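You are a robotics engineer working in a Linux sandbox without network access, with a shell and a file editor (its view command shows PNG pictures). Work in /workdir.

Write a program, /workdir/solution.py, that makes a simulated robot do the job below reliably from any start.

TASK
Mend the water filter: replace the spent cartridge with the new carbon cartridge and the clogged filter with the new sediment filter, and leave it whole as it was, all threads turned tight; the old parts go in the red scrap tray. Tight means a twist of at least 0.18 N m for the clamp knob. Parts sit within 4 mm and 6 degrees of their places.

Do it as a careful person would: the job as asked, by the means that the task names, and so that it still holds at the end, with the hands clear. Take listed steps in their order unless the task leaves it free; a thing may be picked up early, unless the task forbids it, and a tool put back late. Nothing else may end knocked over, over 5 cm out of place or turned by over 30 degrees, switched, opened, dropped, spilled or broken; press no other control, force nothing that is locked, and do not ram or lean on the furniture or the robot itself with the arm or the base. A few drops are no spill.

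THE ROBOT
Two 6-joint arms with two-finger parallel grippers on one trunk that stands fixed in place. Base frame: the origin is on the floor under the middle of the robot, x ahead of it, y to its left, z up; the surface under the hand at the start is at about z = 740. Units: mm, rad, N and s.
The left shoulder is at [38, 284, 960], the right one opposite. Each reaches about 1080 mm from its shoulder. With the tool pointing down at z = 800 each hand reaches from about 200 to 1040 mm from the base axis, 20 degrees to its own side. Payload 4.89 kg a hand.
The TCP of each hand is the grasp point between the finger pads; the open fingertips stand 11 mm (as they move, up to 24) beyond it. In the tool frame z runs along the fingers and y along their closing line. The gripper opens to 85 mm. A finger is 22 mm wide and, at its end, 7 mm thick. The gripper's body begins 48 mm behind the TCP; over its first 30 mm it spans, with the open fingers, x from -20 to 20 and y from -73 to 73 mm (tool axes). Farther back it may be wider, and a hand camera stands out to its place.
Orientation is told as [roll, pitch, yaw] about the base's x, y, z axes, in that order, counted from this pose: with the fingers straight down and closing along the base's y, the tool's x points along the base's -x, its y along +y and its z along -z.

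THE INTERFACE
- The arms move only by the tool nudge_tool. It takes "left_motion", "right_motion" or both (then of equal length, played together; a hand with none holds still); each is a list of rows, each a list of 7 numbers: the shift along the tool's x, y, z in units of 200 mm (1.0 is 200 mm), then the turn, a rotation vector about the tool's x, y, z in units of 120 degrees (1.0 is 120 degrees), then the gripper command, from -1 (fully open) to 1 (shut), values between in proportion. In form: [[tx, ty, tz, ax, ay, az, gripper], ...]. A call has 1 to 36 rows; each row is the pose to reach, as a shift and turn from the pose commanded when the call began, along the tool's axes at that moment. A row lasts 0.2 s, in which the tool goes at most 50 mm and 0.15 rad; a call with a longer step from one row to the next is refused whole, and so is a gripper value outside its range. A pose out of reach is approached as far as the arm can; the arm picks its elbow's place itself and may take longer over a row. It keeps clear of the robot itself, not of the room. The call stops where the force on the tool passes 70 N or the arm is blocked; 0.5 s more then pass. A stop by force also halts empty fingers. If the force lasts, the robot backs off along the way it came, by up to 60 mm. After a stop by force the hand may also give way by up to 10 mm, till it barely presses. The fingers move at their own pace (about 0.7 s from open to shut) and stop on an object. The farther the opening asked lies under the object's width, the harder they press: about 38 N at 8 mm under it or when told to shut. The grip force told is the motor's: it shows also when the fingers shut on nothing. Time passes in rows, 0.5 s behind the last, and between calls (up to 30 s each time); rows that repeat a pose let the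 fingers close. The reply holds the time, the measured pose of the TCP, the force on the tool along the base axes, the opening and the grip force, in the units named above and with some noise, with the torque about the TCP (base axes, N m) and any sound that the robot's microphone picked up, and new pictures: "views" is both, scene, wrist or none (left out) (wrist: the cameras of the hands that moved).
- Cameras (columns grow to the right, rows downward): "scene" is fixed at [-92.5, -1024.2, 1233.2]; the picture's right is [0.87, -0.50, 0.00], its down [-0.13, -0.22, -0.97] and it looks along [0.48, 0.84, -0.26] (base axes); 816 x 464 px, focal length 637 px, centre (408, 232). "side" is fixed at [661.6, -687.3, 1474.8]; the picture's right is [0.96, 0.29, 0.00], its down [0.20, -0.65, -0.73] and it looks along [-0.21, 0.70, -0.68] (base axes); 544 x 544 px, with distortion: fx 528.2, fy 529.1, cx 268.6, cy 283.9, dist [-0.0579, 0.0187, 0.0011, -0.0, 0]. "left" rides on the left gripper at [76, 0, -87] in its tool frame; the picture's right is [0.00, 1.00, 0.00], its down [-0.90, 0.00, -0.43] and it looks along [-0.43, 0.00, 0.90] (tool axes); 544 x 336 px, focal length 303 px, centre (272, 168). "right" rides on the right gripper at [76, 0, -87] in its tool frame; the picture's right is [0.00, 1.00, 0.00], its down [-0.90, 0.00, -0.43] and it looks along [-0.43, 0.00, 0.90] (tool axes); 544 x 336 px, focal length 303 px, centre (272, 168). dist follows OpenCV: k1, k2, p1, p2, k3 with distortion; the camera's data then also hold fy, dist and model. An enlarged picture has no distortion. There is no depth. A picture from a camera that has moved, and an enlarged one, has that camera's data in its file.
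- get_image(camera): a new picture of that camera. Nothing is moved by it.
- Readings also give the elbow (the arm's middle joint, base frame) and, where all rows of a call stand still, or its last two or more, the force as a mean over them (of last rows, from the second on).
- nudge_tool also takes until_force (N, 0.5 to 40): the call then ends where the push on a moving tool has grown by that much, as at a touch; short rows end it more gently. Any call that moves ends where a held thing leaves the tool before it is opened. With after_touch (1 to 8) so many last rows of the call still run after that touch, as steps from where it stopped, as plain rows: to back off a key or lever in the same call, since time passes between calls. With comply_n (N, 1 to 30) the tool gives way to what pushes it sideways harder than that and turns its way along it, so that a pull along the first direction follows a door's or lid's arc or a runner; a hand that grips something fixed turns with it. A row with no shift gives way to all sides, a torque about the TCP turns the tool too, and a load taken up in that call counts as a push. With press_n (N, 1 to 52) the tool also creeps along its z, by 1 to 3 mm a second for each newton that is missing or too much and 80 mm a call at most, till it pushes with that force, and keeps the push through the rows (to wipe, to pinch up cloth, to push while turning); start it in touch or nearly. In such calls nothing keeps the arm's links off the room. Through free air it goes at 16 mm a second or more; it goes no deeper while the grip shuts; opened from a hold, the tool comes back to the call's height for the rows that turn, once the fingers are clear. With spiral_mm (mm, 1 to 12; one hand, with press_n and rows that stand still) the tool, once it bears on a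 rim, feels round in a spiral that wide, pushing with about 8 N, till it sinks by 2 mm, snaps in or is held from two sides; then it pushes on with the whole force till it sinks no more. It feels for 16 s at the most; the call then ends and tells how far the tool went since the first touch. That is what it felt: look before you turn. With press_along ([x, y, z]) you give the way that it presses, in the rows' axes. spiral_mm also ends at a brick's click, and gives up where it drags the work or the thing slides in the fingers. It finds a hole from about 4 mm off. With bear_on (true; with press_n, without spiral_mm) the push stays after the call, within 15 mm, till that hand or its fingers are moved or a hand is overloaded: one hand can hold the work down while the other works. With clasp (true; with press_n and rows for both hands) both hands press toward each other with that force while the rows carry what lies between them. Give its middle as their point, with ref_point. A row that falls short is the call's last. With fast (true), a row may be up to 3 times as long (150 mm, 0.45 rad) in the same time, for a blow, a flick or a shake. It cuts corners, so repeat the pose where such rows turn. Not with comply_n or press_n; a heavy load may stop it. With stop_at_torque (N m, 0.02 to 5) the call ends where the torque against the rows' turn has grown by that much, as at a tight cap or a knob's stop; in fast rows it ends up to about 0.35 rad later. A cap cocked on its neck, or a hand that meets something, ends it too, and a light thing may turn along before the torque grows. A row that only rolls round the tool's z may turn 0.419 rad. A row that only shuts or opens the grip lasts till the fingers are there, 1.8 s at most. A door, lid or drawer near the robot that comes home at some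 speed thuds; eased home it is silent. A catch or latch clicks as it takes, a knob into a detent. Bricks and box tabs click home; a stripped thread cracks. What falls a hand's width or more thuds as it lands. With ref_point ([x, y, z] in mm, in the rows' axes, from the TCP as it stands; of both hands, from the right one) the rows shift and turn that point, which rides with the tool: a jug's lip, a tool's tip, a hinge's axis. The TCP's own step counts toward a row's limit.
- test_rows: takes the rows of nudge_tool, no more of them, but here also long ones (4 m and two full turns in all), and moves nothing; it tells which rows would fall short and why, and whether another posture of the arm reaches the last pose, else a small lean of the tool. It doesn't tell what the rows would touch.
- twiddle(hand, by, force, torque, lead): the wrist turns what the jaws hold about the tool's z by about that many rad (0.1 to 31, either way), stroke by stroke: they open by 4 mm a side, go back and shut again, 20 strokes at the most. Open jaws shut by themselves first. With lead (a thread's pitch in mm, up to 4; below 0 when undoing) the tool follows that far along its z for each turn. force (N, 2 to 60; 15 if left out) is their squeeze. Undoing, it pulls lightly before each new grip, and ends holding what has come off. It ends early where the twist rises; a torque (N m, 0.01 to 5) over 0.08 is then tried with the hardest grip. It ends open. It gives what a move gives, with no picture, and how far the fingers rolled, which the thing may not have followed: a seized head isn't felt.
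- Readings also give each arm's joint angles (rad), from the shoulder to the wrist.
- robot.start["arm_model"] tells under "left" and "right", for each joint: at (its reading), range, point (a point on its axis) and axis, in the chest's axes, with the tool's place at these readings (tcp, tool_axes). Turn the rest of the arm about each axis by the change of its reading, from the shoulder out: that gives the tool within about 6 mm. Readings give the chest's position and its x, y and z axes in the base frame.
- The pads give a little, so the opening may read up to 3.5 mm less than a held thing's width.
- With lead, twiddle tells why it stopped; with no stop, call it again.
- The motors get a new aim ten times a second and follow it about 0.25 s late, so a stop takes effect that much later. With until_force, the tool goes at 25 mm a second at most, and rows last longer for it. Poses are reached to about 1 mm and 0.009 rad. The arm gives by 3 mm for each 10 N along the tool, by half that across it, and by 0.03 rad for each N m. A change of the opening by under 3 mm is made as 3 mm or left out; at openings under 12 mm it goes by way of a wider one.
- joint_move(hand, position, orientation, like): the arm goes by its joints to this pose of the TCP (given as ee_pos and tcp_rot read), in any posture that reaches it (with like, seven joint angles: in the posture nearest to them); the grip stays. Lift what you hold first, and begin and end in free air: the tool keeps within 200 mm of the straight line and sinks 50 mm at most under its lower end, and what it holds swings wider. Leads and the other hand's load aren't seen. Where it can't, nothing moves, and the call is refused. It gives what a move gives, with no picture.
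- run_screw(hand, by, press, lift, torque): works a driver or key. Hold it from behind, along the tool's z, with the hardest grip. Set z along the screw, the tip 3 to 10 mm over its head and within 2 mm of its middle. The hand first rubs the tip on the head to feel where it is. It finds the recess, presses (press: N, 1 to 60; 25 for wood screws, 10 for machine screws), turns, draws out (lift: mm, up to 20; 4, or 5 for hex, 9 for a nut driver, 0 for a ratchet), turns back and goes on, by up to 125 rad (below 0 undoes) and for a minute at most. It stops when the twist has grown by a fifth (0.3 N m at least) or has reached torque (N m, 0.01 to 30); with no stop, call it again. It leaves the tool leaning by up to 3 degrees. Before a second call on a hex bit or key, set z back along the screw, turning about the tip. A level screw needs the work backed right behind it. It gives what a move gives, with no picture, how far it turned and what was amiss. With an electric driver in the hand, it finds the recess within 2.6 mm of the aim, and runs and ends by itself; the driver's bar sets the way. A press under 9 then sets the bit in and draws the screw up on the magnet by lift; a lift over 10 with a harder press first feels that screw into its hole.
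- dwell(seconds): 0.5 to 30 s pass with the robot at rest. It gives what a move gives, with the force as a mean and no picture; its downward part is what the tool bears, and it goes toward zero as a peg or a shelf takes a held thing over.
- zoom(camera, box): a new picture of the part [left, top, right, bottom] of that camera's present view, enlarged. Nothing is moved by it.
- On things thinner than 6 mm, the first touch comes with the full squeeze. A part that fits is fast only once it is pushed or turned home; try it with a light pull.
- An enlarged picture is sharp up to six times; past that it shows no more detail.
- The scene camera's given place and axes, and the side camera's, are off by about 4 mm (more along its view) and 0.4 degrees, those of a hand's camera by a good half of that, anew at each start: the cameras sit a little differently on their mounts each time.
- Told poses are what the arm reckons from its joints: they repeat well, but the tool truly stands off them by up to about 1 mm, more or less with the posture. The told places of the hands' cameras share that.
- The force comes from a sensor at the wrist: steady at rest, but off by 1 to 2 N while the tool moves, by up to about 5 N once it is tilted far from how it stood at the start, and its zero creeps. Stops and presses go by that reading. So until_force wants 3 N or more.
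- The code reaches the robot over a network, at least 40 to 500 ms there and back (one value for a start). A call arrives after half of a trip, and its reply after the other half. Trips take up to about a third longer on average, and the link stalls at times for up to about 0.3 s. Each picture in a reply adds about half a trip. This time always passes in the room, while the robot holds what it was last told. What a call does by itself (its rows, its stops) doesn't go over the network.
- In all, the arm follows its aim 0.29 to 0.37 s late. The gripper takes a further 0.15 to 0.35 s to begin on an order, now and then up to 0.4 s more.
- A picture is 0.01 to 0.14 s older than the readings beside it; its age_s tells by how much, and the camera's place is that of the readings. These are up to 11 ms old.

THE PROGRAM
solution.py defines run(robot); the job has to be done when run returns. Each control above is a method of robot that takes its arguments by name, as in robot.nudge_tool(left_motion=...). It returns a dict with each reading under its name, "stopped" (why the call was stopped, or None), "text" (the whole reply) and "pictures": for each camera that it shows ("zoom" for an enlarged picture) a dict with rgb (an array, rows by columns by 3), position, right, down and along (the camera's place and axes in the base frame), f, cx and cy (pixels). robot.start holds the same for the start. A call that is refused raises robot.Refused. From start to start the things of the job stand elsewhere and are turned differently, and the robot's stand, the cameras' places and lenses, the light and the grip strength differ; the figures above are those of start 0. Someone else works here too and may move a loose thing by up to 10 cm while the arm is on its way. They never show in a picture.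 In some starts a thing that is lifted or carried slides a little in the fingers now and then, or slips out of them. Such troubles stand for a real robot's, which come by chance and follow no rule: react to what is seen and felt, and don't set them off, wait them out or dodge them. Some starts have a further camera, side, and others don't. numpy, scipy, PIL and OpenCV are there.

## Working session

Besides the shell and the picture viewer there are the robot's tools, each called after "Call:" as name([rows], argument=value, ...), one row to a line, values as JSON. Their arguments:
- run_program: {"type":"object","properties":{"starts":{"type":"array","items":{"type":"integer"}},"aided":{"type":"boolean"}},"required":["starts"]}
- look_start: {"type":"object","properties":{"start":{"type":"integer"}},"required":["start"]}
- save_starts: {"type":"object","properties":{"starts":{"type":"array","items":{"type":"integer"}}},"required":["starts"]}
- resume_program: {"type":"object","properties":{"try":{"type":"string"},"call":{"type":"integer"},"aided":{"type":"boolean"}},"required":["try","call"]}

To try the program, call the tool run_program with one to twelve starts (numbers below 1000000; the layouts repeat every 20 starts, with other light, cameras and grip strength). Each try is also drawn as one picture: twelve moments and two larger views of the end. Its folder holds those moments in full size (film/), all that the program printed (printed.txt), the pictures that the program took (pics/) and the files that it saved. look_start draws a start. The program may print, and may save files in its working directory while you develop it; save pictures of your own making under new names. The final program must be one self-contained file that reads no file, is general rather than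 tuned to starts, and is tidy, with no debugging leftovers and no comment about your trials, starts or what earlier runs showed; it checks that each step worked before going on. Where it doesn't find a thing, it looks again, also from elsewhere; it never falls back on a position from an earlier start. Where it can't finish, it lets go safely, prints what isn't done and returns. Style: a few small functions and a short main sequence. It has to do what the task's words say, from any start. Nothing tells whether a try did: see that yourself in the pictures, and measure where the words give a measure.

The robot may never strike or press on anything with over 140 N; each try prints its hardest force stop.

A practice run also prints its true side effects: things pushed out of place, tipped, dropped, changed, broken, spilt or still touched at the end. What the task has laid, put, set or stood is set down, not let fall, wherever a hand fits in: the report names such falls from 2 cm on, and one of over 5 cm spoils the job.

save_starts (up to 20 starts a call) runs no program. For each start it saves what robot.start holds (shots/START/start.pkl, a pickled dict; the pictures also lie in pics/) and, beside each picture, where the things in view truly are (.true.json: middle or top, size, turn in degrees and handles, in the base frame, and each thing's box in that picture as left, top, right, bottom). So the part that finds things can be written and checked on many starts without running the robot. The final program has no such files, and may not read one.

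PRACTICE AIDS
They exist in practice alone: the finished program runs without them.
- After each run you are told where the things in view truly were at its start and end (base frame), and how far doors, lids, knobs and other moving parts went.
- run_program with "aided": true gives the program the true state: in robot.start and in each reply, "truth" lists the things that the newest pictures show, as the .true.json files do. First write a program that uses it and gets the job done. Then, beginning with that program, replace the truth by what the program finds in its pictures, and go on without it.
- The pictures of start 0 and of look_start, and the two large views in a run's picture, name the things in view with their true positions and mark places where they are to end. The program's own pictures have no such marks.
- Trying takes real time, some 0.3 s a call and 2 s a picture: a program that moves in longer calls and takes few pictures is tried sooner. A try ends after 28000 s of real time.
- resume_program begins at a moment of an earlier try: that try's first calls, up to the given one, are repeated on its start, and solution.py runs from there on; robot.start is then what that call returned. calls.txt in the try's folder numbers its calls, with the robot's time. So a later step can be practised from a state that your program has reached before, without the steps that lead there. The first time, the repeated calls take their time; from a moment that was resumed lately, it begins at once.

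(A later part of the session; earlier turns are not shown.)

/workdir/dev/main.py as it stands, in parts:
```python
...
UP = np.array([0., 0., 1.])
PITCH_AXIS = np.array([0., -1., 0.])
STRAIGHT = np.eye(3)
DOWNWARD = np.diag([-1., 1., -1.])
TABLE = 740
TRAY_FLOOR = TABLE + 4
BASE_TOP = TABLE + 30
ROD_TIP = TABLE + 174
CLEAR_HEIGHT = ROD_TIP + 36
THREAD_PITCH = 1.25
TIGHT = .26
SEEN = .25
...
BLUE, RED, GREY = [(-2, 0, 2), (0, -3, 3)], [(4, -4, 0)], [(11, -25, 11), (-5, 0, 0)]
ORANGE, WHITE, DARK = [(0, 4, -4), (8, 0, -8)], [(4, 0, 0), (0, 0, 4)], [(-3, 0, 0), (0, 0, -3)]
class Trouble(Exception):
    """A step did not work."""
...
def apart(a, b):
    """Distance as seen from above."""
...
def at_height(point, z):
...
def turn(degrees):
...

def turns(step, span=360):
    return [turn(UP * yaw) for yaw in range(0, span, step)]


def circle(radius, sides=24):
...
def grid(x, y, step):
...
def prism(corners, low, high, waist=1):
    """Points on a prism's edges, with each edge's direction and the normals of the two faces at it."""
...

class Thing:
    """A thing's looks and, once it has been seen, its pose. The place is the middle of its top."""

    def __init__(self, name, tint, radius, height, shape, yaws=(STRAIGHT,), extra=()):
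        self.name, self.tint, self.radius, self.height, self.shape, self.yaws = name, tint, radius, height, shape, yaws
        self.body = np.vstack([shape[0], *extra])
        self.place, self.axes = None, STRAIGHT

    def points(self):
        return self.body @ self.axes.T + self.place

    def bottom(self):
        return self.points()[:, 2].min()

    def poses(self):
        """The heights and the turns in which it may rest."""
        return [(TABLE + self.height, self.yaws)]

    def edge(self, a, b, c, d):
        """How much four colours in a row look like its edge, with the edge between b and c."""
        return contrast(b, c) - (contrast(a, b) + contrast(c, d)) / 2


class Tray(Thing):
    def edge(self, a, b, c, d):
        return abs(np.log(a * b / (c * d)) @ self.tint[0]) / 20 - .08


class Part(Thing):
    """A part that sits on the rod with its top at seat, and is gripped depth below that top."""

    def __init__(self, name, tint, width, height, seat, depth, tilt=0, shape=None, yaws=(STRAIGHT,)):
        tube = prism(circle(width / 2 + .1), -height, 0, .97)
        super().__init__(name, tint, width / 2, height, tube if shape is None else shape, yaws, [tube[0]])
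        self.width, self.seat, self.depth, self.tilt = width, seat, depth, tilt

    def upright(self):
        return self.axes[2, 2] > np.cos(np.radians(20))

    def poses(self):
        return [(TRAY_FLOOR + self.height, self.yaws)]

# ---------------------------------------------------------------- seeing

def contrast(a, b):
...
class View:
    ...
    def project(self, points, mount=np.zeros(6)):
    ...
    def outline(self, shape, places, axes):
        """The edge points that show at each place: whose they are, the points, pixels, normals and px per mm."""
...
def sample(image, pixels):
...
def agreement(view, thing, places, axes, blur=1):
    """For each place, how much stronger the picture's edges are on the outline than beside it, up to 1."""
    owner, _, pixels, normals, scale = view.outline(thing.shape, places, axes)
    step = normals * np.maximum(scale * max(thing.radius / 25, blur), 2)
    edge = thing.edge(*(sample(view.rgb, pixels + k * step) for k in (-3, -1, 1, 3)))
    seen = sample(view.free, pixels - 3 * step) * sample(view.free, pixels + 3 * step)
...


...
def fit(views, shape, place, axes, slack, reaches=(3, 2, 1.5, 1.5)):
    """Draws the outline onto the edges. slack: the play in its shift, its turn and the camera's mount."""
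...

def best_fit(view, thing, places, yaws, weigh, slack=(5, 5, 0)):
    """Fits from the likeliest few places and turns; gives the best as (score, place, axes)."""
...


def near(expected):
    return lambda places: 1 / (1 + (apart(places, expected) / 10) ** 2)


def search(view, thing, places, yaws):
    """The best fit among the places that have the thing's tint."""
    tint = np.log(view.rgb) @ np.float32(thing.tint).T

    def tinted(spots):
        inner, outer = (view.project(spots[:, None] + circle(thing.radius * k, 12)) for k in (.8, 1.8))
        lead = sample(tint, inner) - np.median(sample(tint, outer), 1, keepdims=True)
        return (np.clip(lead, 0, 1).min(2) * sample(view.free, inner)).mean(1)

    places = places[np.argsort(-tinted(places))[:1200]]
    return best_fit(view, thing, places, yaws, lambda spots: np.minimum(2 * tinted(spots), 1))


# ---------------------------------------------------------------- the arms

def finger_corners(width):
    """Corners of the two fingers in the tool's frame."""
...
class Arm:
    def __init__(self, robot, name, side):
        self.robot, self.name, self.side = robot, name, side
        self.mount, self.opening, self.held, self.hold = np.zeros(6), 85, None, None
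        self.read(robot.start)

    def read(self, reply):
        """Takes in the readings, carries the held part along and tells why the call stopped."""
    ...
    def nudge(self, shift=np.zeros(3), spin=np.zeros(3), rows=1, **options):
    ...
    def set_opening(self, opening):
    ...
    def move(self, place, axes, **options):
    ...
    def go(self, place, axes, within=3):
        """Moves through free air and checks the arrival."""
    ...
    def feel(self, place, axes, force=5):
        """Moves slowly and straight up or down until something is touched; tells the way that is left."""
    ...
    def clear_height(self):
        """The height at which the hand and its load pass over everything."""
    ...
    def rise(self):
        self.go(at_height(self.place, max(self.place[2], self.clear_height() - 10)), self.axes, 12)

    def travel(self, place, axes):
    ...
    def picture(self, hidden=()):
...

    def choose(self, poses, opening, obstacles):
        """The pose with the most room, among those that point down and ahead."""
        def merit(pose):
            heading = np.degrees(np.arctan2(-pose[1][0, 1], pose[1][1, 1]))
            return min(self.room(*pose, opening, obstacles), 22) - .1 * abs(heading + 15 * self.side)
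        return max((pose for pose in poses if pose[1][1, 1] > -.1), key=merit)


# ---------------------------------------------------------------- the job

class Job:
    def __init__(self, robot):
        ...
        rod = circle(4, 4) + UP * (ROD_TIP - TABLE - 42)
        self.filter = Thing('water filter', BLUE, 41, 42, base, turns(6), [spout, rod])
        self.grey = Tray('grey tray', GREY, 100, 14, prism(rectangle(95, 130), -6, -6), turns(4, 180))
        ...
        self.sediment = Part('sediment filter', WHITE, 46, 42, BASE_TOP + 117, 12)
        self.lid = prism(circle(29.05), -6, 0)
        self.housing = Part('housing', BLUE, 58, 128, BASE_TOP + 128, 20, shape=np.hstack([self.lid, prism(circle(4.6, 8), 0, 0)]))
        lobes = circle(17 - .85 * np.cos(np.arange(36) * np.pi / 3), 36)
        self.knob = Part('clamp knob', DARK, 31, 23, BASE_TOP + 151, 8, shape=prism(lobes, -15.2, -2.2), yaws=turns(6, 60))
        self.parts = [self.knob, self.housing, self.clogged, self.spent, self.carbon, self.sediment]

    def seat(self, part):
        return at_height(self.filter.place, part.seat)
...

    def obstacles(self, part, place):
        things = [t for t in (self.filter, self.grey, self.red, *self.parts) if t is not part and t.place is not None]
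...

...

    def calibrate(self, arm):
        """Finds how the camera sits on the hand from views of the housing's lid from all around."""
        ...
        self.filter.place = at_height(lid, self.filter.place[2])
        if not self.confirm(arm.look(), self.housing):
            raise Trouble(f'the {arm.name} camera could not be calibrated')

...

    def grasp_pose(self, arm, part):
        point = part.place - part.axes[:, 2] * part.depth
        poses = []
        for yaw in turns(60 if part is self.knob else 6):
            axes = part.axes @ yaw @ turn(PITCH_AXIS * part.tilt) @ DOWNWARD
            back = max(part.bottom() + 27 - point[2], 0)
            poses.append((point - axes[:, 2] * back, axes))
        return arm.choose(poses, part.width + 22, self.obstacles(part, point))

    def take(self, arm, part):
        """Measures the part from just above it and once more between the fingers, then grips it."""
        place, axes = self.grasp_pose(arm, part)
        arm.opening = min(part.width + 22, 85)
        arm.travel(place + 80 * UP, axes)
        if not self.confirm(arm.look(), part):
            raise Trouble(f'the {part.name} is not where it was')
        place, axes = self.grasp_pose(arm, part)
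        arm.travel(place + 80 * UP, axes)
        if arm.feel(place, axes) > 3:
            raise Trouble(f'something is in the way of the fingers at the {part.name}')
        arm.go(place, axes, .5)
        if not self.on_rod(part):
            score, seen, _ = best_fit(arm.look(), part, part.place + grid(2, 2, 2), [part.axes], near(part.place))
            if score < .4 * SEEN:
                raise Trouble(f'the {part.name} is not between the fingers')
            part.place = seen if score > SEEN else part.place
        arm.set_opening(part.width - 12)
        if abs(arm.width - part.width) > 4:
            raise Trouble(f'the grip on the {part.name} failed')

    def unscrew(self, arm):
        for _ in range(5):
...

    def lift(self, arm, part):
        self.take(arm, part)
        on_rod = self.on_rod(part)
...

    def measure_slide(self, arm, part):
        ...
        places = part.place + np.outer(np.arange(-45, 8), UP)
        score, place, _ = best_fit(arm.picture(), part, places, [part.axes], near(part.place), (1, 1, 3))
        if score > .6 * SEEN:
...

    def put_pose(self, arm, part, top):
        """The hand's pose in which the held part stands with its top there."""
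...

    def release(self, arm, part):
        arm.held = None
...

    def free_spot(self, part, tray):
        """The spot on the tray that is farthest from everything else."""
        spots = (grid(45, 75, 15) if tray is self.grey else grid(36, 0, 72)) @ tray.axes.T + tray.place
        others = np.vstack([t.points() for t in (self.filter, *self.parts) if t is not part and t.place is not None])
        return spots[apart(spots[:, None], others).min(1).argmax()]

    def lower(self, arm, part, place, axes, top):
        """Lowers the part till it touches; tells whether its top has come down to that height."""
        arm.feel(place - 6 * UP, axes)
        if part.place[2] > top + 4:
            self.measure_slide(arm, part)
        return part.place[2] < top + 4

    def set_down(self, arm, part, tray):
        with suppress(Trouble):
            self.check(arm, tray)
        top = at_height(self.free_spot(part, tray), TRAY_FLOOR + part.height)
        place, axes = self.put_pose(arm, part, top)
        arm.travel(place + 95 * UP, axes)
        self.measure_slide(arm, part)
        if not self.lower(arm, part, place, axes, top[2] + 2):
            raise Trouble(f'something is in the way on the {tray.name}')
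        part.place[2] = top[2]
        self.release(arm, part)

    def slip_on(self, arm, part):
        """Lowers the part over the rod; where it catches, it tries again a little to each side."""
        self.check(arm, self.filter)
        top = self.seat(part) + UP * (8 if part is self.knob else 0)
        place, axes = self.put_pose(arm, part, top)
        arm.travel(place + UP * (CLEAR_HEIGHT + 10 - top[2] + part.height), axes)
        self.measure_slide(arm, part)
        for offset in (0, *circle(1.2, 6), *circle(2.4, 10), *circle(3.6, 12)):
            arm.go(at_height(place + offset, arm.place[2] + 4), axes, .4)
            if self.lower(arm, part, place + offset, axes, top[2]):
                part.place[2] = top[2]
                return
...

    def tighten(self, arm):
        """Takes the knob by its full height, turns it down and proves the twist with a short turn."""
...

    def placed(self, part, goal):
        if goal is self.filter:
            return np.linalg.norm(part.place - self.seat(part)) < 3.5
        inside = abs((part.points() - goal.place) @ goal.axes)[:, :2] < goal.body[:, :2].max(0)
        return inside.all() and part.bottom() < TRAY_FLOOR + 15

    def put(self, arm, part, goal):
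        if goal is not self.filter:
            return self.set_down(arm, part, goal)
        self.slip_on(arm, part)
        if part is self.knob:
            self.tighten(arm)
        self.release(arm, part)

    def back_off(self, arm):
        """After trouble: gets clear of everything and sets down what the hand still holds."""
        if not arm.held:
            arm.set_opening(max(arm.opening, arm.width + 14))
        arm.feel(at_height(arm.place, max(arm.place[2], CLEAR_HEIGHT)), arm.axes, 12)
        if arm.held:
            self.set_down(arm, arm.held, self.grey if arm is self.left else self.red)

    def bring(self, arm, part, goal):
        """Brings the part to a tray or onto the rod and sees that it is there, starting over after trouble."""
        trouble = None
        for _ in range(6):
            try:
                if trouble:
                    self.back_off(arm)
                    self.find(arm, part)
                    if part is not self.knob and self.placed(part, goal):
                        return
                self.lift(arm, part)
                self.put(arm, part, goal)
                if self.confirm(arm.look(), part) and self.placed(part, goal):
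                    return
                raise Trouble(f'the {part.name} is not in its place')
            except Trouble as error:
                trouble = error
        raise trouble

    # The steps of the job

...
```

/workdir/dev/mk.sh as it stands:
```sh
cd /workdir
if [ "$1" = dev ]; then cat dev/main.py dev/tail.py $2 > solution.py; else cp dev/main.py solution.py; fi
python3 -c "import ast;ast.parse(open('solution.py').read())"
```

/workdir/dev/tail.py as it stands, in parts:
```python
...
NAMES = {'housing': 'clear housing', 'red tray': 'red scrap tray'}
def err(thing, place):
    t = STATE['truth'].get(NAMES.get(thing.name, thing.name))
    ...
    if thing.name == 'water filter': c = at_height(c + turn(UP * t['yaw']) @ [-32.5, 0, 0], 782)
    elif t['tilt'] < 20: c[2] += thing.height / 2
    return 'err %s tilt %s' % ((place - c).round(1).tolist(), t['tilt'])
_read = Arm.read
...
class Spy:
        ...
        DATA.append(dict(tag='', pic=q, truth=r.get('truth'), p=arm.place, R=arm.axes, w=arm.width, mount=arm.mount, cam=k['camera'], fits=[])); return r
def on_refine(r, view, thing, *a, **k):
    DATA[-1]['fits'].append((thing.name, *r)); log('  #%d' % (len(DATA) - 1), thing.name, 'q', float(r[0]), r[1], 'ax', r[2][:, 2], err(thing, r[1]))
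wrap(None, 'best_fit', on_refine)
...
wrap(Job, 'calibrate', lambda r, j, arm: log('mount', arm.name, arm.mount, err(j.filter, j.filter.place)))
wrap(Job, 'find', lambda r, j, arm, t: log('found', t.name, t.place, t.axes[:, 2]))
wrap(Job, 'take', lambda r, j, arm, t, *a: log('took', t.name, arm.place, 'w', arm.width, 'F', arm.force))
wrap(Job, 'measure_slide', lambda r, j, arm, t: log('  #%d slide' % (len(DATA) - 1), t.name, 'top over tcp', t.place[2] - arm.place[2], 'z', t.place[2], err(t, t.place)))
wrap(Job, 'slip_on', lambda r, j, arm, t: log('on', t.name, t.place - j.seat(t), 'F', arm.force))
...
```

```bash
cd /workdir; cp dev/main.py dev/main_b.py
python3 - <<'E'
s=open('dev/main.py').read()
def rep(a,b,n=1):
    global s
    assert s.count(a)==n,(s.count(a),a)
    s=s.replace(a,b)
def between(a,b,new):
    global s
    i=s.index(a); j=s.index(b,i); s=s[:i]+new+s[j:]
rep("PITCH_AXIS = np.array([0., -1., 0.])\n","")
rep("TRAY_FLOOR = TABLE + 4\n","")
rep("THREAD_PITCH = 1.25\n","BENCH, BENCH_HEADING = np.array([300., 200., TABLE]), 45\nTHREAD_PITCH = 1.25\n")
rep('''def turns(step, span=360):
    return [turn(UP * yaw) for yaw in range(0, span, step)]
''','''def turns(step, span=360, first=0):
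    return [turn(UP * yaw) for yaw in range(first, first + span, step)]


def pitched(degrees):
    return turn([0, -degrees, 0])


def heading(axes):
    return np.degrees(np.arctan2(-axes[0, 1], axes[1, 1]))
''')
between('class Thing:','# ---------------------------------------------------------------- seeing','''class Thing:
    """A thing's looks and, once it has been seen, its pose. The place is the middle of its top."""

    def __init__(self, name, tint, radius, height, shape, yaws, extra=()):
        self.name, self.tint, self.radius, self.height, self.shape, self.yaws = name, tint, radius, height, shape, yaws
        self.body = np.vstack([shape[0], *extra])
        self.place, self.axes = None, STRAIGHT

    def points(self):
        return self.body @ self.axes.T + self.place

    def bottom(self):
        return self.points()[:, 2].min()

    def covers(self, points):
        local, edges = ((points - self.place) @ self.axes)[..., :2], self.shape[0, :, :2]
        return ((local > edges.min(0)) & (local < edges.max(0))).all(-1)

    def poses(self):
        """The ways in which it may rest: how high its place then is, and the turns."""
        return [(self.height, self.yaws)]

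    def edges(self, axes):
        return self.shape

    def likeness(self, a, b, c, d):
        """How much four colours in a row look like its edge, with the edge between b and c."""
        return contrast(b, c) - (contrast(a, b) + contrast(c, d)) / 2


class Tray(Thing):
    def likeness(self, a, b, c, d):
        return abs(np.log(a * b / (c * d)) @ self.tint[0]) / 20 - .08


class Part(Thing):
    """A tube that sits on the rod with its top at seat, and is gripped depth under its end, at a tilt."""

    def __init__(self, name, tint, width, height, seat, depth, tilt=0, shape=None, yaws=(STRAIGHT,)):
        tube = prism(circle(width / 2 + .1), -height, 0, .97)
        super().__init__(name, tint, width / 2, height, tube if shape is None else shape, yaws, [tube[0]])
        self.width, self.seat, self.depth, self.tilt = width, seat, depth, tilt

    def upright(self):
        return self.axes[2, 2] > .5

    def lying(self):
        return abs(self.axes[2, 2]) < .5

    def poses(self):
        return [(self.height, self.yaws), (self.radius, [yaw @ pitched(-90) for yaw in turns(6, 180, BENCH_HEADING - 90)])]


class Cap(Part):
    """A part with unlike ends. The edges of its foot show only once it has fallen over."""

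    def __init__(self, *details, foot, **options):
        super().__init__(*details, **options)
        self.whole = np.hstack([self.shape, foot])

    def poses(self):
        return [(self.height, self.yaws), (self.radius, [yaw @ pitched(-90) for yaw in turns(6)]),
                (0, [yaw @ pitched(180) for yaw in self.yaws])]

    def edges(self, axes):
        return self.shape if axes[2, 2] > .5 else self.whole


''')
rep("view.outline(thing.shape, places, axes)","view.outline(thing.edges(axes), places, axes)")
rep("edge = thing.edge(*","edge = thing.likeness(*")
between('def best_fit(','def near(','''def best_fit(views, thing, places, yaws, weigh, slack=(5, 5, 0, 0, 0, 5)):
    """Fits from the likeliest few places and turns; gives the best as (score, place, axes)."""
    def score(spots, axes, blur):
        return np.mean([agreement(view, thing, spots, axes, blur) for view in views], 0) * weigh(spots, axes)

    scores, fits = np.array([score(places, axes, 2) for axes in yaws]), []
    for _ in range(min(len(places), 6)):
        i, j = np.unravel_index(scores.argmax(), scores.shape)
        place, axes, _ = fit(views, thing.edges(yaws[i]), places[j], yaws[i], slack)
        fits.append((score(place[None], axes, 1)[0], place, axes))
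        scores[:, np.linalg.norm(places - places[j], axis=1) < 3.5] = -1
    return max(fits, key=lambda guess: guess[0])


''')
between('def near(','# ---------------------------------------------------------------- the arms','''def near(expected):
    return lambda places, axes: 1 / (1 + (apart(places, expected) / 10) ** 2)


def search(views, thing, places, yaws):
    """The best fit among the places that have the thing's tint."""
    view = views[0]
    tint = np.log(view.rgb) @ np.float32(thing.tint).T

    def tinted(spots, axes):
        inner = view.project(spots[:, None] + (circle(.8 * thing.radius, 12) - 3 * UP) @ axes.T)
        outer = view.project(spots[:, None] + circle(1.8 * thing.radius, 12))
        lead = sample(tint, inner) - np.median(sample(tint, outer), 1, keepdims=True)
        return (np.clip(lead, 0, 1).min(2) * sample(view.free, inner)).mean(1)

    places = places[np.argsort(-np.max([tinted(places, axes) for axes in yaws[::10]], 0))[:1200]]
    return best_fit(views, thing, places, yaws, lambda spots, axes: np.minimum(2 * tinted(spots, axes), 1))


''')
rep("self.mount, self.opening, self.held, self.hold = np.zeros(6), 85, None, None","self.mount, self.opening, self.pitch, self.held, self.hold = np.zeros(6), 85, 0, None, None")
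rep('''        self.go(at_height(self.place, max(self.place[2], self.clear_height() - 10)), self.axes, 12)
''','''        if self.place[2] < self.clear_height() - 20 and self.move(at_height(self.place, self.clear_height() - 10), self.axes):
            raise Trouble(f'the {self.name} arm is blocked')
''')
between("    def choose(",'# ---------------------------------------------------------------- the job','''    def choose(self, poses, opening, obstacles):
        """The pose with the most room, among those that head away from the robot."""
        def merit(pose):
            way = heading(pose[1])
            return abs(way) < 96, min(self.room(*pose, opening, obstacles), 22) - .1 * abs(way + 15 * self.side)
        return max(poses, key=merit)


''')
between("        self.lid = prism(","        self.parts = [",'''        self.lid = prism(circle(29.05), -6, 0)
        self.housing = Cap('housing', BLUE, 58, 128, BASE_TOP + 128, 20, shape=np.hstack([self.lid, prism(circle(4.6, 8), 0, 0)]),
                           foot=prism(circle(29), -128, -6))
        lobes = circle(17 - .85 * np.cos(np.arange(36) * np.pi / 3), 36)
        self.knob = Cap('clamp knob', DARK, 31, 23, BASE_TOP + 151, 8, shape=prism(lobes, -15.2, -2.2), yaws=turns(6, 60),
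                        foot=prism(circle(11), -23, -15))
''')
between("    def obstacles(","    def calibrate(",'''    def others(self, part):
        return [other for other in self.parts if other is not part and other.place is not None]

    def obstacles(self, part, place):
        points = np.vstack([thing.points() for thing in (self.filter, self.grey, self.red, *self.others(part))])
        return points[apart(points, place) > 40]

    def ground(self, points):
        """The points brought down to the table, a tray's floor or the filter's base."""
        raised = 4 * self.grey.covers(points) + 4 * self.red.covers(points) + 28 * self.filter.covers(points)
        return points * [1, 1, 0] + np.multiply.outer(TABLE + raised, UP)

    # Finding things

    def confirm(self, views, thing):
        """Measures the thing where it is thought to be; tells whether it is there."""
        yaws = [thing.axes @ yaw for yaw in (thing.yaws if thing is self.knob else [STRAIGHT])]
        score, place, axes = best_fit(views, thing, thing.place + grid(6, 6, 1.5), yaws, near(thing.place))
        if score > SEEN:
            thing.place, thing.axes = place, axes
        return score > SEEN

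    def best_pose(self, views, thing, area):
        area = self.ground(area) if thing in self.parts else area
        guesses = [search(views, thing, area + UP * height, yaws) for height, yaws in thing.poses()]
        if thing in self.parts:
            heights = self.seat(thing) + np.outer([0, 8, 16], UP)
            guesses.append(best_fit(views, thing, heights, thing.yaws, near(self.filter.place)))
        return max(guesses, key=lambda guess: guess[0])

    def find(self, arm, thing):
        """Looks where the thing was last, then over the table; a closer look has to agree."""
        lookouts = [np.array([x, y * arm.side, TABLE]) for x in (560, 340, 700) for y in (180, 0, 360)]
        if thing.place is not None:
            lookouts.insert(0, thing.place)
        for lookout in lookouts:
            view = arm.look_down_on(lookout, TABLE + 380, self.distractions(thing))
            score, place, axes = self.best_pose([view], thing, grid(380, 420, 4) + [520, 100 * arm.side, TABLE])
            if score > SEEN:
                views = self.look_at(arm, thing, place)
                score, again, axes = self.best_pose(views, thing, at_height(place, TABLE) + grid(30, 30, 2))
                if score > 1.3 * SEEN and apart(again, place) < 30:
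                    thing.place, thing.axes = again, axes
                    return
        raise Trouble(f'the {thing.name} was not found')

    def distractions(self, thing):
        """The parts to leave out of a picture: the other loose ones for a part, else those on the rod."""
        return [part for part in self.others(thing) if self.on_rod(part) != (thing in self.parts)]

    def look_at(self, arm, thing, place):
        """Near views: of a part from both sides, of anything else past the hand's load."""
        if thing in self.parts:
            return [arm.look_down_on(place + [0, y * arm.side, 0], TABLE + 250, self.distractions(thing)) for y in (-90, 90)]
        aside = np.array([0, 120 * arm.side * (1 if thing is self.filter else -1), 0]) if arm.held else 0
        return [arm.look_down_on(place + aside, TABLE + 330, self.distractions(thing))]

    def check(self, arm, thing):
        if not self.confirm(self.look_at(arm, thing, thing.place), thing):
            self.find(arm, thing)

''')
rep("self.confirm(arm.look(), self.housing)","self.confirm([arm.look()], self.housing)")
between("    def grasp_pose(","    def unscrew(",'''    def grasp_pose(self, arm, part):
        """The best pose in which the hand, at its pitch, has the part between the fingers and clears the ground."""
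        depth = part.depth if part.upright() or part.lying() else part.height - part.depth
        point, lean = part.place - part.axes[:, 2] * depth, np.radians(arm.pitch)
        back = max(part.bottom() + 3 + 24 * np.cos(lean) + 11 * abs(np.sin(lean)) - point[2], 0) / np.cos(lean)
        step = 180 if part.lying() else 60 if part is self.knob else 6
        ways = [turn(UP * heading(part.axes)) @ yaw @ pitched(arm.pitch) @ DOWNWARD for yaw in turns(step)]
        return arm.choose([(point - axes[:, 2] * back, axes) for axes in ways], part.width + 22, self.obstacles(part, point))

    def take(self, arm, part):
        """Measures the part from just above it and once more between the fingers, then grips it."""
        place, axes = self.grasp_pose(arm, part)
        arm.opening = min(part.width + 22, 85)
        arm.travel(place + 80 * UP, axes)
        if not self.confirm([arm.look()], part) and part.upright():
            raise Trouble(f'the {part.name} is not where it was')
        place, axes = self.grasp_pose(arm, part)
        arm.travel(place + 80 * UP, axes)
        if arm.feel(place, axes) > 3:
            raise Trouble(f'something is in the way of the fingers at the {part.name}')
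        arm.go(place, axes, .5)
        if part.upright() and not self.on_rod(part):
            score, seen, _ = best_fit([arm.look()], part, part.place + grid(2, 2, 2), [part.axes], near(part.place))
            if score < .4 * SEEN:
                raise Trouble(f'the {part.name} is not between the fingers')
            part.place = seen if score > SEEN else part.place
        arm.set_opening(part.width - 12)
        if not -4 < arm.width - part.width < 6:
            raise Trouble(f'the grip on the {part.name} failed')

''')
rep('''    def lift(self, arm, part):
        self.take(arm, part)''','''    def lift(self, arm, part, pitch):
        arm.pitch = pitch
        self.take(arm, part)''')
rep("best_fit(arm.picture(), part, places","best_fit([arm.picture()], part, places")
between("    def put_pose(","    def release(",'''    def put_pose(self, arm, part, spot, yaws):
        """The best pose in which the hand, at its pitch, lets the held part rest on that spot."""
        poses, held = [], (part.points() - arm.place) @ arm.axes
        for yaw in yaws:
            axes = yaw @ pitched(arm.pitch) @ DOWNWARD
            low, high = (held @ axes.T).min(0), (held @ axes.T).max(0)
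            poses.append((spot - at_height((low + high) / 2, low[2]), axes))
        return arm.choose(poses, part.width + 14, self.obstacles(part, spot))

''')
between("    def free_spot(","    def tighten(",'''    def free_spot(self, part, tray):
        """The spot on the tray that is farthest from everything else."""
        spots = (grid(45, 75, 15) if tray is self.grey else grid(36, 0, 72)) @ tray.axes.T + tray.place
        others = np.vstack([thing.points() for thing in (self.filter, *self.others(part))])
        return self.ground(spots[apart(spots[:, None], others).min(1).argmax()])

    def lower(self, arm, part, place, axes, floor):
        """Lowers the part till it touches; tells whether it has come down to that floor."""
        arm.feel(place - 6 * UP, axes)
        if part.bottom() > floor + 4:
            self.measure_slide(arm, part)
        if part.bottom() > floor + 4:
            return False
        part.place = part.place + UP * (floor - part.bottom())
        return True

    def set_down(self, arm, part, spot, yaws):
        place, axes = self.put_pose(arm, part, spot, yaws)
        arm.travel(place + 95 * UP, axes)
        self.measure_slide(arm, part)
        if not self.lower(arm, part, place, axes, spot[2]):
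            raise Trouble(f'something is in the way under the {part.name}')

    def slip_on(self, arm, part):
        """Lowers the part over the rod; where it catches, it tries again a little to each side."""
        foot = self.seat(part) + UP * (8 * (part is self.knob) - part.height)
        place, axes = self.put_pose(arm, part, foot, turns(6))
        arm.travel(place + UP * (CLEAR_HEIGHT + 10 - foot[2]), axes)
        self.measure_slide(arm, part)
        for offset in (0, *circle(1.2, 6), *circle(2.4, 10), *circle(3.6, 12)):
            arm.go(at_height(place + offset, arm.place[2] + 4), axes, .4)
            if self.lower(arm, part, place + offset, axes, foot[2]):
                return
        raise Trouble(f'the {part.name} does not go on the rod')

''')
between("    def placed(","    # The steps of the job",'''    def placed(self, part, goal):
        if goal is self.filter:
            return np.linalg.norm(part.place - self.seat(part)) < 3.5
        return goal.covers(part.points()).all() and part.bottom() < TABLE + 20

    def put(self, arm, part, goal):
        self.check(arm, goal)
        if goal is not self.filter:
            self.set_down(arm, part, self.free_spot(part, goal), turns(6))
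        else:
            self.slip_on(arm, part)
            if part is self.knob:
                self.tighten(arm)
        self.release(arm, part)

    def turn_over(self, arm, part):
        """One move to right a fallen part: to the bench with its top pointing away, or up by a quarter turn."""
        ahead = turn(UP * BENCH_HEADING)
        ready = apart(part.place, BENCH) < 90 and part.axes[:, 2] @ (ahead[:, 0] - UP) > .9
        self.lift(arm, part, -50 if ready else 0)
        arm.pitch = 40 if ready else 0
        if ready and part.lying():
            return self.put(arm, part, self.grey)
        backward = part.axes[:, 2] @ arm.axes[:, 0] > .9
        arm.travel(at_height(BENCH, arm.clear_height()), DOWNWARD)
        self.set_down(arm, part, BENCH, [turn(UP * 180 * backward) @ ahead])
        self.release(arm, part)

    def back_off(self, arm):
        """After trouble: gets clear of everything and sets down what the hand still holds."""
        if not arm.held:
            arm.set_opening(max(arm.opening, arm.width + 14))
        arm.feel(at_height(arm.place, max(arm.place[2], CLEAR_HEIGHT)), arm.axes, 12)
        if arm.held:
            self.put(arm, arm.held, self.grey if arm is self.left else self.red)

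    def recover(self, arm, part, goal):
        """Finds the part again and, unless it is scrap, stands it up."""
        self.back_off(arm)
        self.find(arm, part)
        for _ in range(5):
            if part.upright() or goal is self.red:
                return
            self.turn_over(arm, part)
            self.find(arm, part)
        raise Trouble(f'the {part.name} could not be stood up')

    def bring(self, arm, part, goal):
        """Brings the part to a tray or onto the rod and sees that it is there, starting over after trouble."""
        trouble = None
        for _ in range(6):
            try:
                if trouble:
                    self.recover(arm, part, goal)
                    if part is not self.knob and self.placed(part, goal):
                        return
                self.lift(arm, part, part.tilt * part.upright())
                self.put(arm, part, goal)
                if self.confirm([arm.look()], part) and self.placed(part, goal):
                    return
                raise Trouble(f'the {part.name} is not in its place')
            except Trouble as error:
                trouble = error
        raise trouble

''')
rep("Thing('water filter', BLUE, 41, 42, base, turns(6), [spout, rod])","Thing('water filter', BLUE, 41, 42, base, turns(6), [spout, rod])")
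open('dev/main.py','w').write(s)

t=open('dev/tail.py').read()
t=t.replace("""    elif t['tilt'] < 20: c[2] += thing.height / 2
""","""    elif axes is not None: c += axes[:, 2] * thing.height / 2
    elif t['tilt'] < 20: c[2] += thing.height / 2
""").replace("def err(thing, place):","def err(thing, place, axes=None):").replace("err(thing, r[1]))","err(thing, r[1], r[2]))").replace("err(t, t.place))","err(t, t.place, t.axes))")
t=t.replace("def on_refine(r, view, thing, *a, **k):\n    DATA[-1]['fits'].append((thing.name, *r));","def on_refine(r, view, thing, *a, **k):\n    DATA[-1]['fits'].append((thing.name, *r)); DATA[-1]['n'] = len(view); DATA[-1]['known'] = {p.name: (p.place, p.axes) for p in (STATE['job'].filter, STATE['job'].grey, STATE['job'].red, *STATE['job'].parts)};")
t=t.replace("log('found', t.name, t.place, t.axes[:, 2])","log('found', t.name, t.place, t.axes[:, 2], err(t, t.place, t.axes))")
open('dev/tail.py','w').write(t)
E
cat > dev/x2.py <<'E'

def run(robot):
    """drop tests"""
    job = Job(Spy(robot)); a = job.left
    rng = np.random.default_rng(int(abs(robot.start['left_ee_pos'][0]) * 10 + abs(robot.start['right_ee_pos'][1]) * 1000))
    try:
        job.survey()
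        for part in (job.sediment, job.carbon, job.knob, job.housing):
            job.lift(a, part, part.tilt)
            spot = np.array([rng.uniform(400, 460), rng.uniform(250, 380), 0]) if rng.random() < .5 else job.free_spot(part, job.grey)
            tilt = rng.uniform(40, 60)
            ax = turn(UP * rng.uniform(-40, 40)) @ pitched(a.pitch - tilt * (1.5 if a.pitch else 1)) @ DOWNWARD
            a.travel(at_height(spot, 900 if part is not job.housing else 930), ax)
            a.held = None; a.set_opening(85); a.nudge(rows=5)
            log('DROP', part.name, spot)
            for k in range(3):
                try:
                    job.recover(a, part, job.grey); log('RECOVERED', part.name, err(part, part.place, part.axes), show=True); break
                except Trouble: pass
    except Exception: log(traceback.format_exc()[-900:], show=True)
    finally:
        open('log.txt', 'w').write('\n'.join(LOG)); pickle.dump(DATA, open('data.pkl', 'wb'))
E
sh dev/mk.sh dev dev/x2.py; wc -l dev/main.py
```

```text
765 dev/main.py
```

```bash
cd /workdir; sed -i 's/yaws = \[thing.axes @ yaw for yaw in (thing.yaws if/yaws = [yaw @ thing.axes for yaw in (thing.yaws if/' dev/main.py; sh dev/mk.sh dev dev/x2.py
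```

```text
(no output)
```

Call:
run_program(starts=[1,2], aided=true)

```text
start 1: the program ran to its end; ended at 116 s after 43 calls; force stops 0; side effects: none; picture: runs/019_start1/film.png
truly, at the start (base frame, mm): water filter middle [598.0, -40.0, 827.0], turned -134.0 degrees; carbon cartridge middle [567.0, 223.0, 781.0], turned -115.0 degrees; sediment filter middle [605.0, 304.0, 765.0], turned -115.0 degrees; clear housing middle [621.0, -16.0, 834.0], turned -134.0 degrees; clamp knob middle [621.0, -16.0, 909.0], turned -134.0 degrees; spent cartridge middle [621.0, -16.0, 807.0], turned -134.0 degrees; clogged filter middle [621.0, -16.0, 866.0], turned -134.0 degrees; filter scrap top [572.0, -288.0, 744.0], turned -57.0 degrees; red scrap tray middle [572.0, -288.0, 755.0], turned -57.0 degrees; grey tray middle [658.0, 230.0, 747.0], turned -115.0 degrees
truly, at the end (base frame, mm): water filter middle [598.0, -40.0, 827.0], turned -134.0 degrees; carbon cartridge middle [567.0, 223.0, 781.0], turned -115.0 degrees; sediment filter middle [605.0, 304.0, 765.0], turned -115.0 degrees; clear housing middle [621.0, -16.0, 834.0], turned -134.0 degrees; clamp knob middle [621.0, -16.0, 909.0], turned -134.0 degrees; spent cartridge middle [621.0, -16.0, 807.0], turned -134.0 degrees; clogged filter middle [621.0, -16.0, 866.0], turned -134.0 degrees; filter scrap top [572.0, -288.0, 744.0], turned -57.0 degrees; grey tray middle [658.0, 230.0, 747.0], turned -115.0 degrees
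 115.9 TROUBLE the water filter was not found
 115.9 Traceback (most recent call last):
  File "solution.py", line 835, in run
    job.survey()
    ~~~~~~~~~~^^
  File "solution.py", line 725, in survey
    self.calibrate(self.left)
    ~~~~~~~~~~~~~~^^^^^^^^^^^
  File "solution.py", line 778, in g
    r = f(*a, **k); after(r, *a, **k); return r
  File "solution.py", line 513, in calibrate
    self.find(arm, self.filter)
    ~~~~~~~~~^^^^^^^^^^^^^^^^^^
  File "solution.py", line 778, in g
    r = f(*a, **k); after(r, *a, **k); return r
  File "solution.py", line 494, in find
    raise Trouble(f'the {thing.name} was not found')
<run_path>.Trouble: the water filter was not found

start 2: the program ran to its end; ended at 1481 s after 498 calls; force stops 0; side effects: none; picture: runs/019_start2/film.png
truly, at the start (base frame, mm): water filter middle [445.0, 45.0, 827.0], turned -93.0 degrees; carbon cartridge middle [547.0, 251.0, 781.0], turned -93.0 degrees; sediment filter middle [552.0, 340.0, 765.0], turned -93.0 degrees; clear housing middle [447.0, 77.0, 834.0], turned -93.0 degrees; clamp knob middle [447.0, 77.0, 909.0], turned -93.0 degrees; spent cartridge middle [447.0, 77.0, 807.0], turned -93.0 degrees; clogged filter middle [447.0, 77.0, 866.0], turned -93.0 degrees; filter scrap top [488.0, -256.0, 744.0], turned -111.0 degrees; red scrap tray middle [488.0, -256.0, 755.0], turned -111.0 degrees; grey tray middle [629.0, 291.0, 747.0], turned -93.0 degrees
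truly, at the end (base frame, mm): water filter middle [445.0, 45.0, 827.0], turned -93.0 degrees; carbon cartridge middle [560.0, 264.0, 781.0], turned -84.0 degrees; sediment filter middle [711.0, 331.0, 765.0], turned 82.0 degrees; clear housing middle [461.0, 273.0, 777.0], turned -93.0 degrees; clamp knob middle [610.0, 262.0, 759.0], turned -140.0 degrees; spent cartridge middle [447.0, 77.0, 807.0], turned -93.0 degrees; clogged filter middle [447.0, 77.0, 866.0], turned -93.0 degrees; filter scrap top [488.0, -256.0, 744.0], turned -111.0 degrees; grey tray middle [629.0, 290.0, 747.0], turned -93.0 degrees; red scrap tray middle [488.0, -256.0, 755.0], turned -111.0 degrees
 215.3 RECOVERED sediment filter err [1.9, 0.6, 0.0] tilt 180
 343.8 RECOVERED carbon cartridge err [0.2, 0.3, 0.5] tilt 0
 700.5 TROUBLE something is in the way of the fingers at the clamp knob
 743.2 TROUBLE something is in the way of the fingers at the clamp knob
 873.6 TROUBLE something is in the way of the fingers at the clamp knob
1107.0 TROUBLE the housing was not found
1280.4 TROUBLE the housing was not found
1480.5 TROUBLE the housing was not found
```

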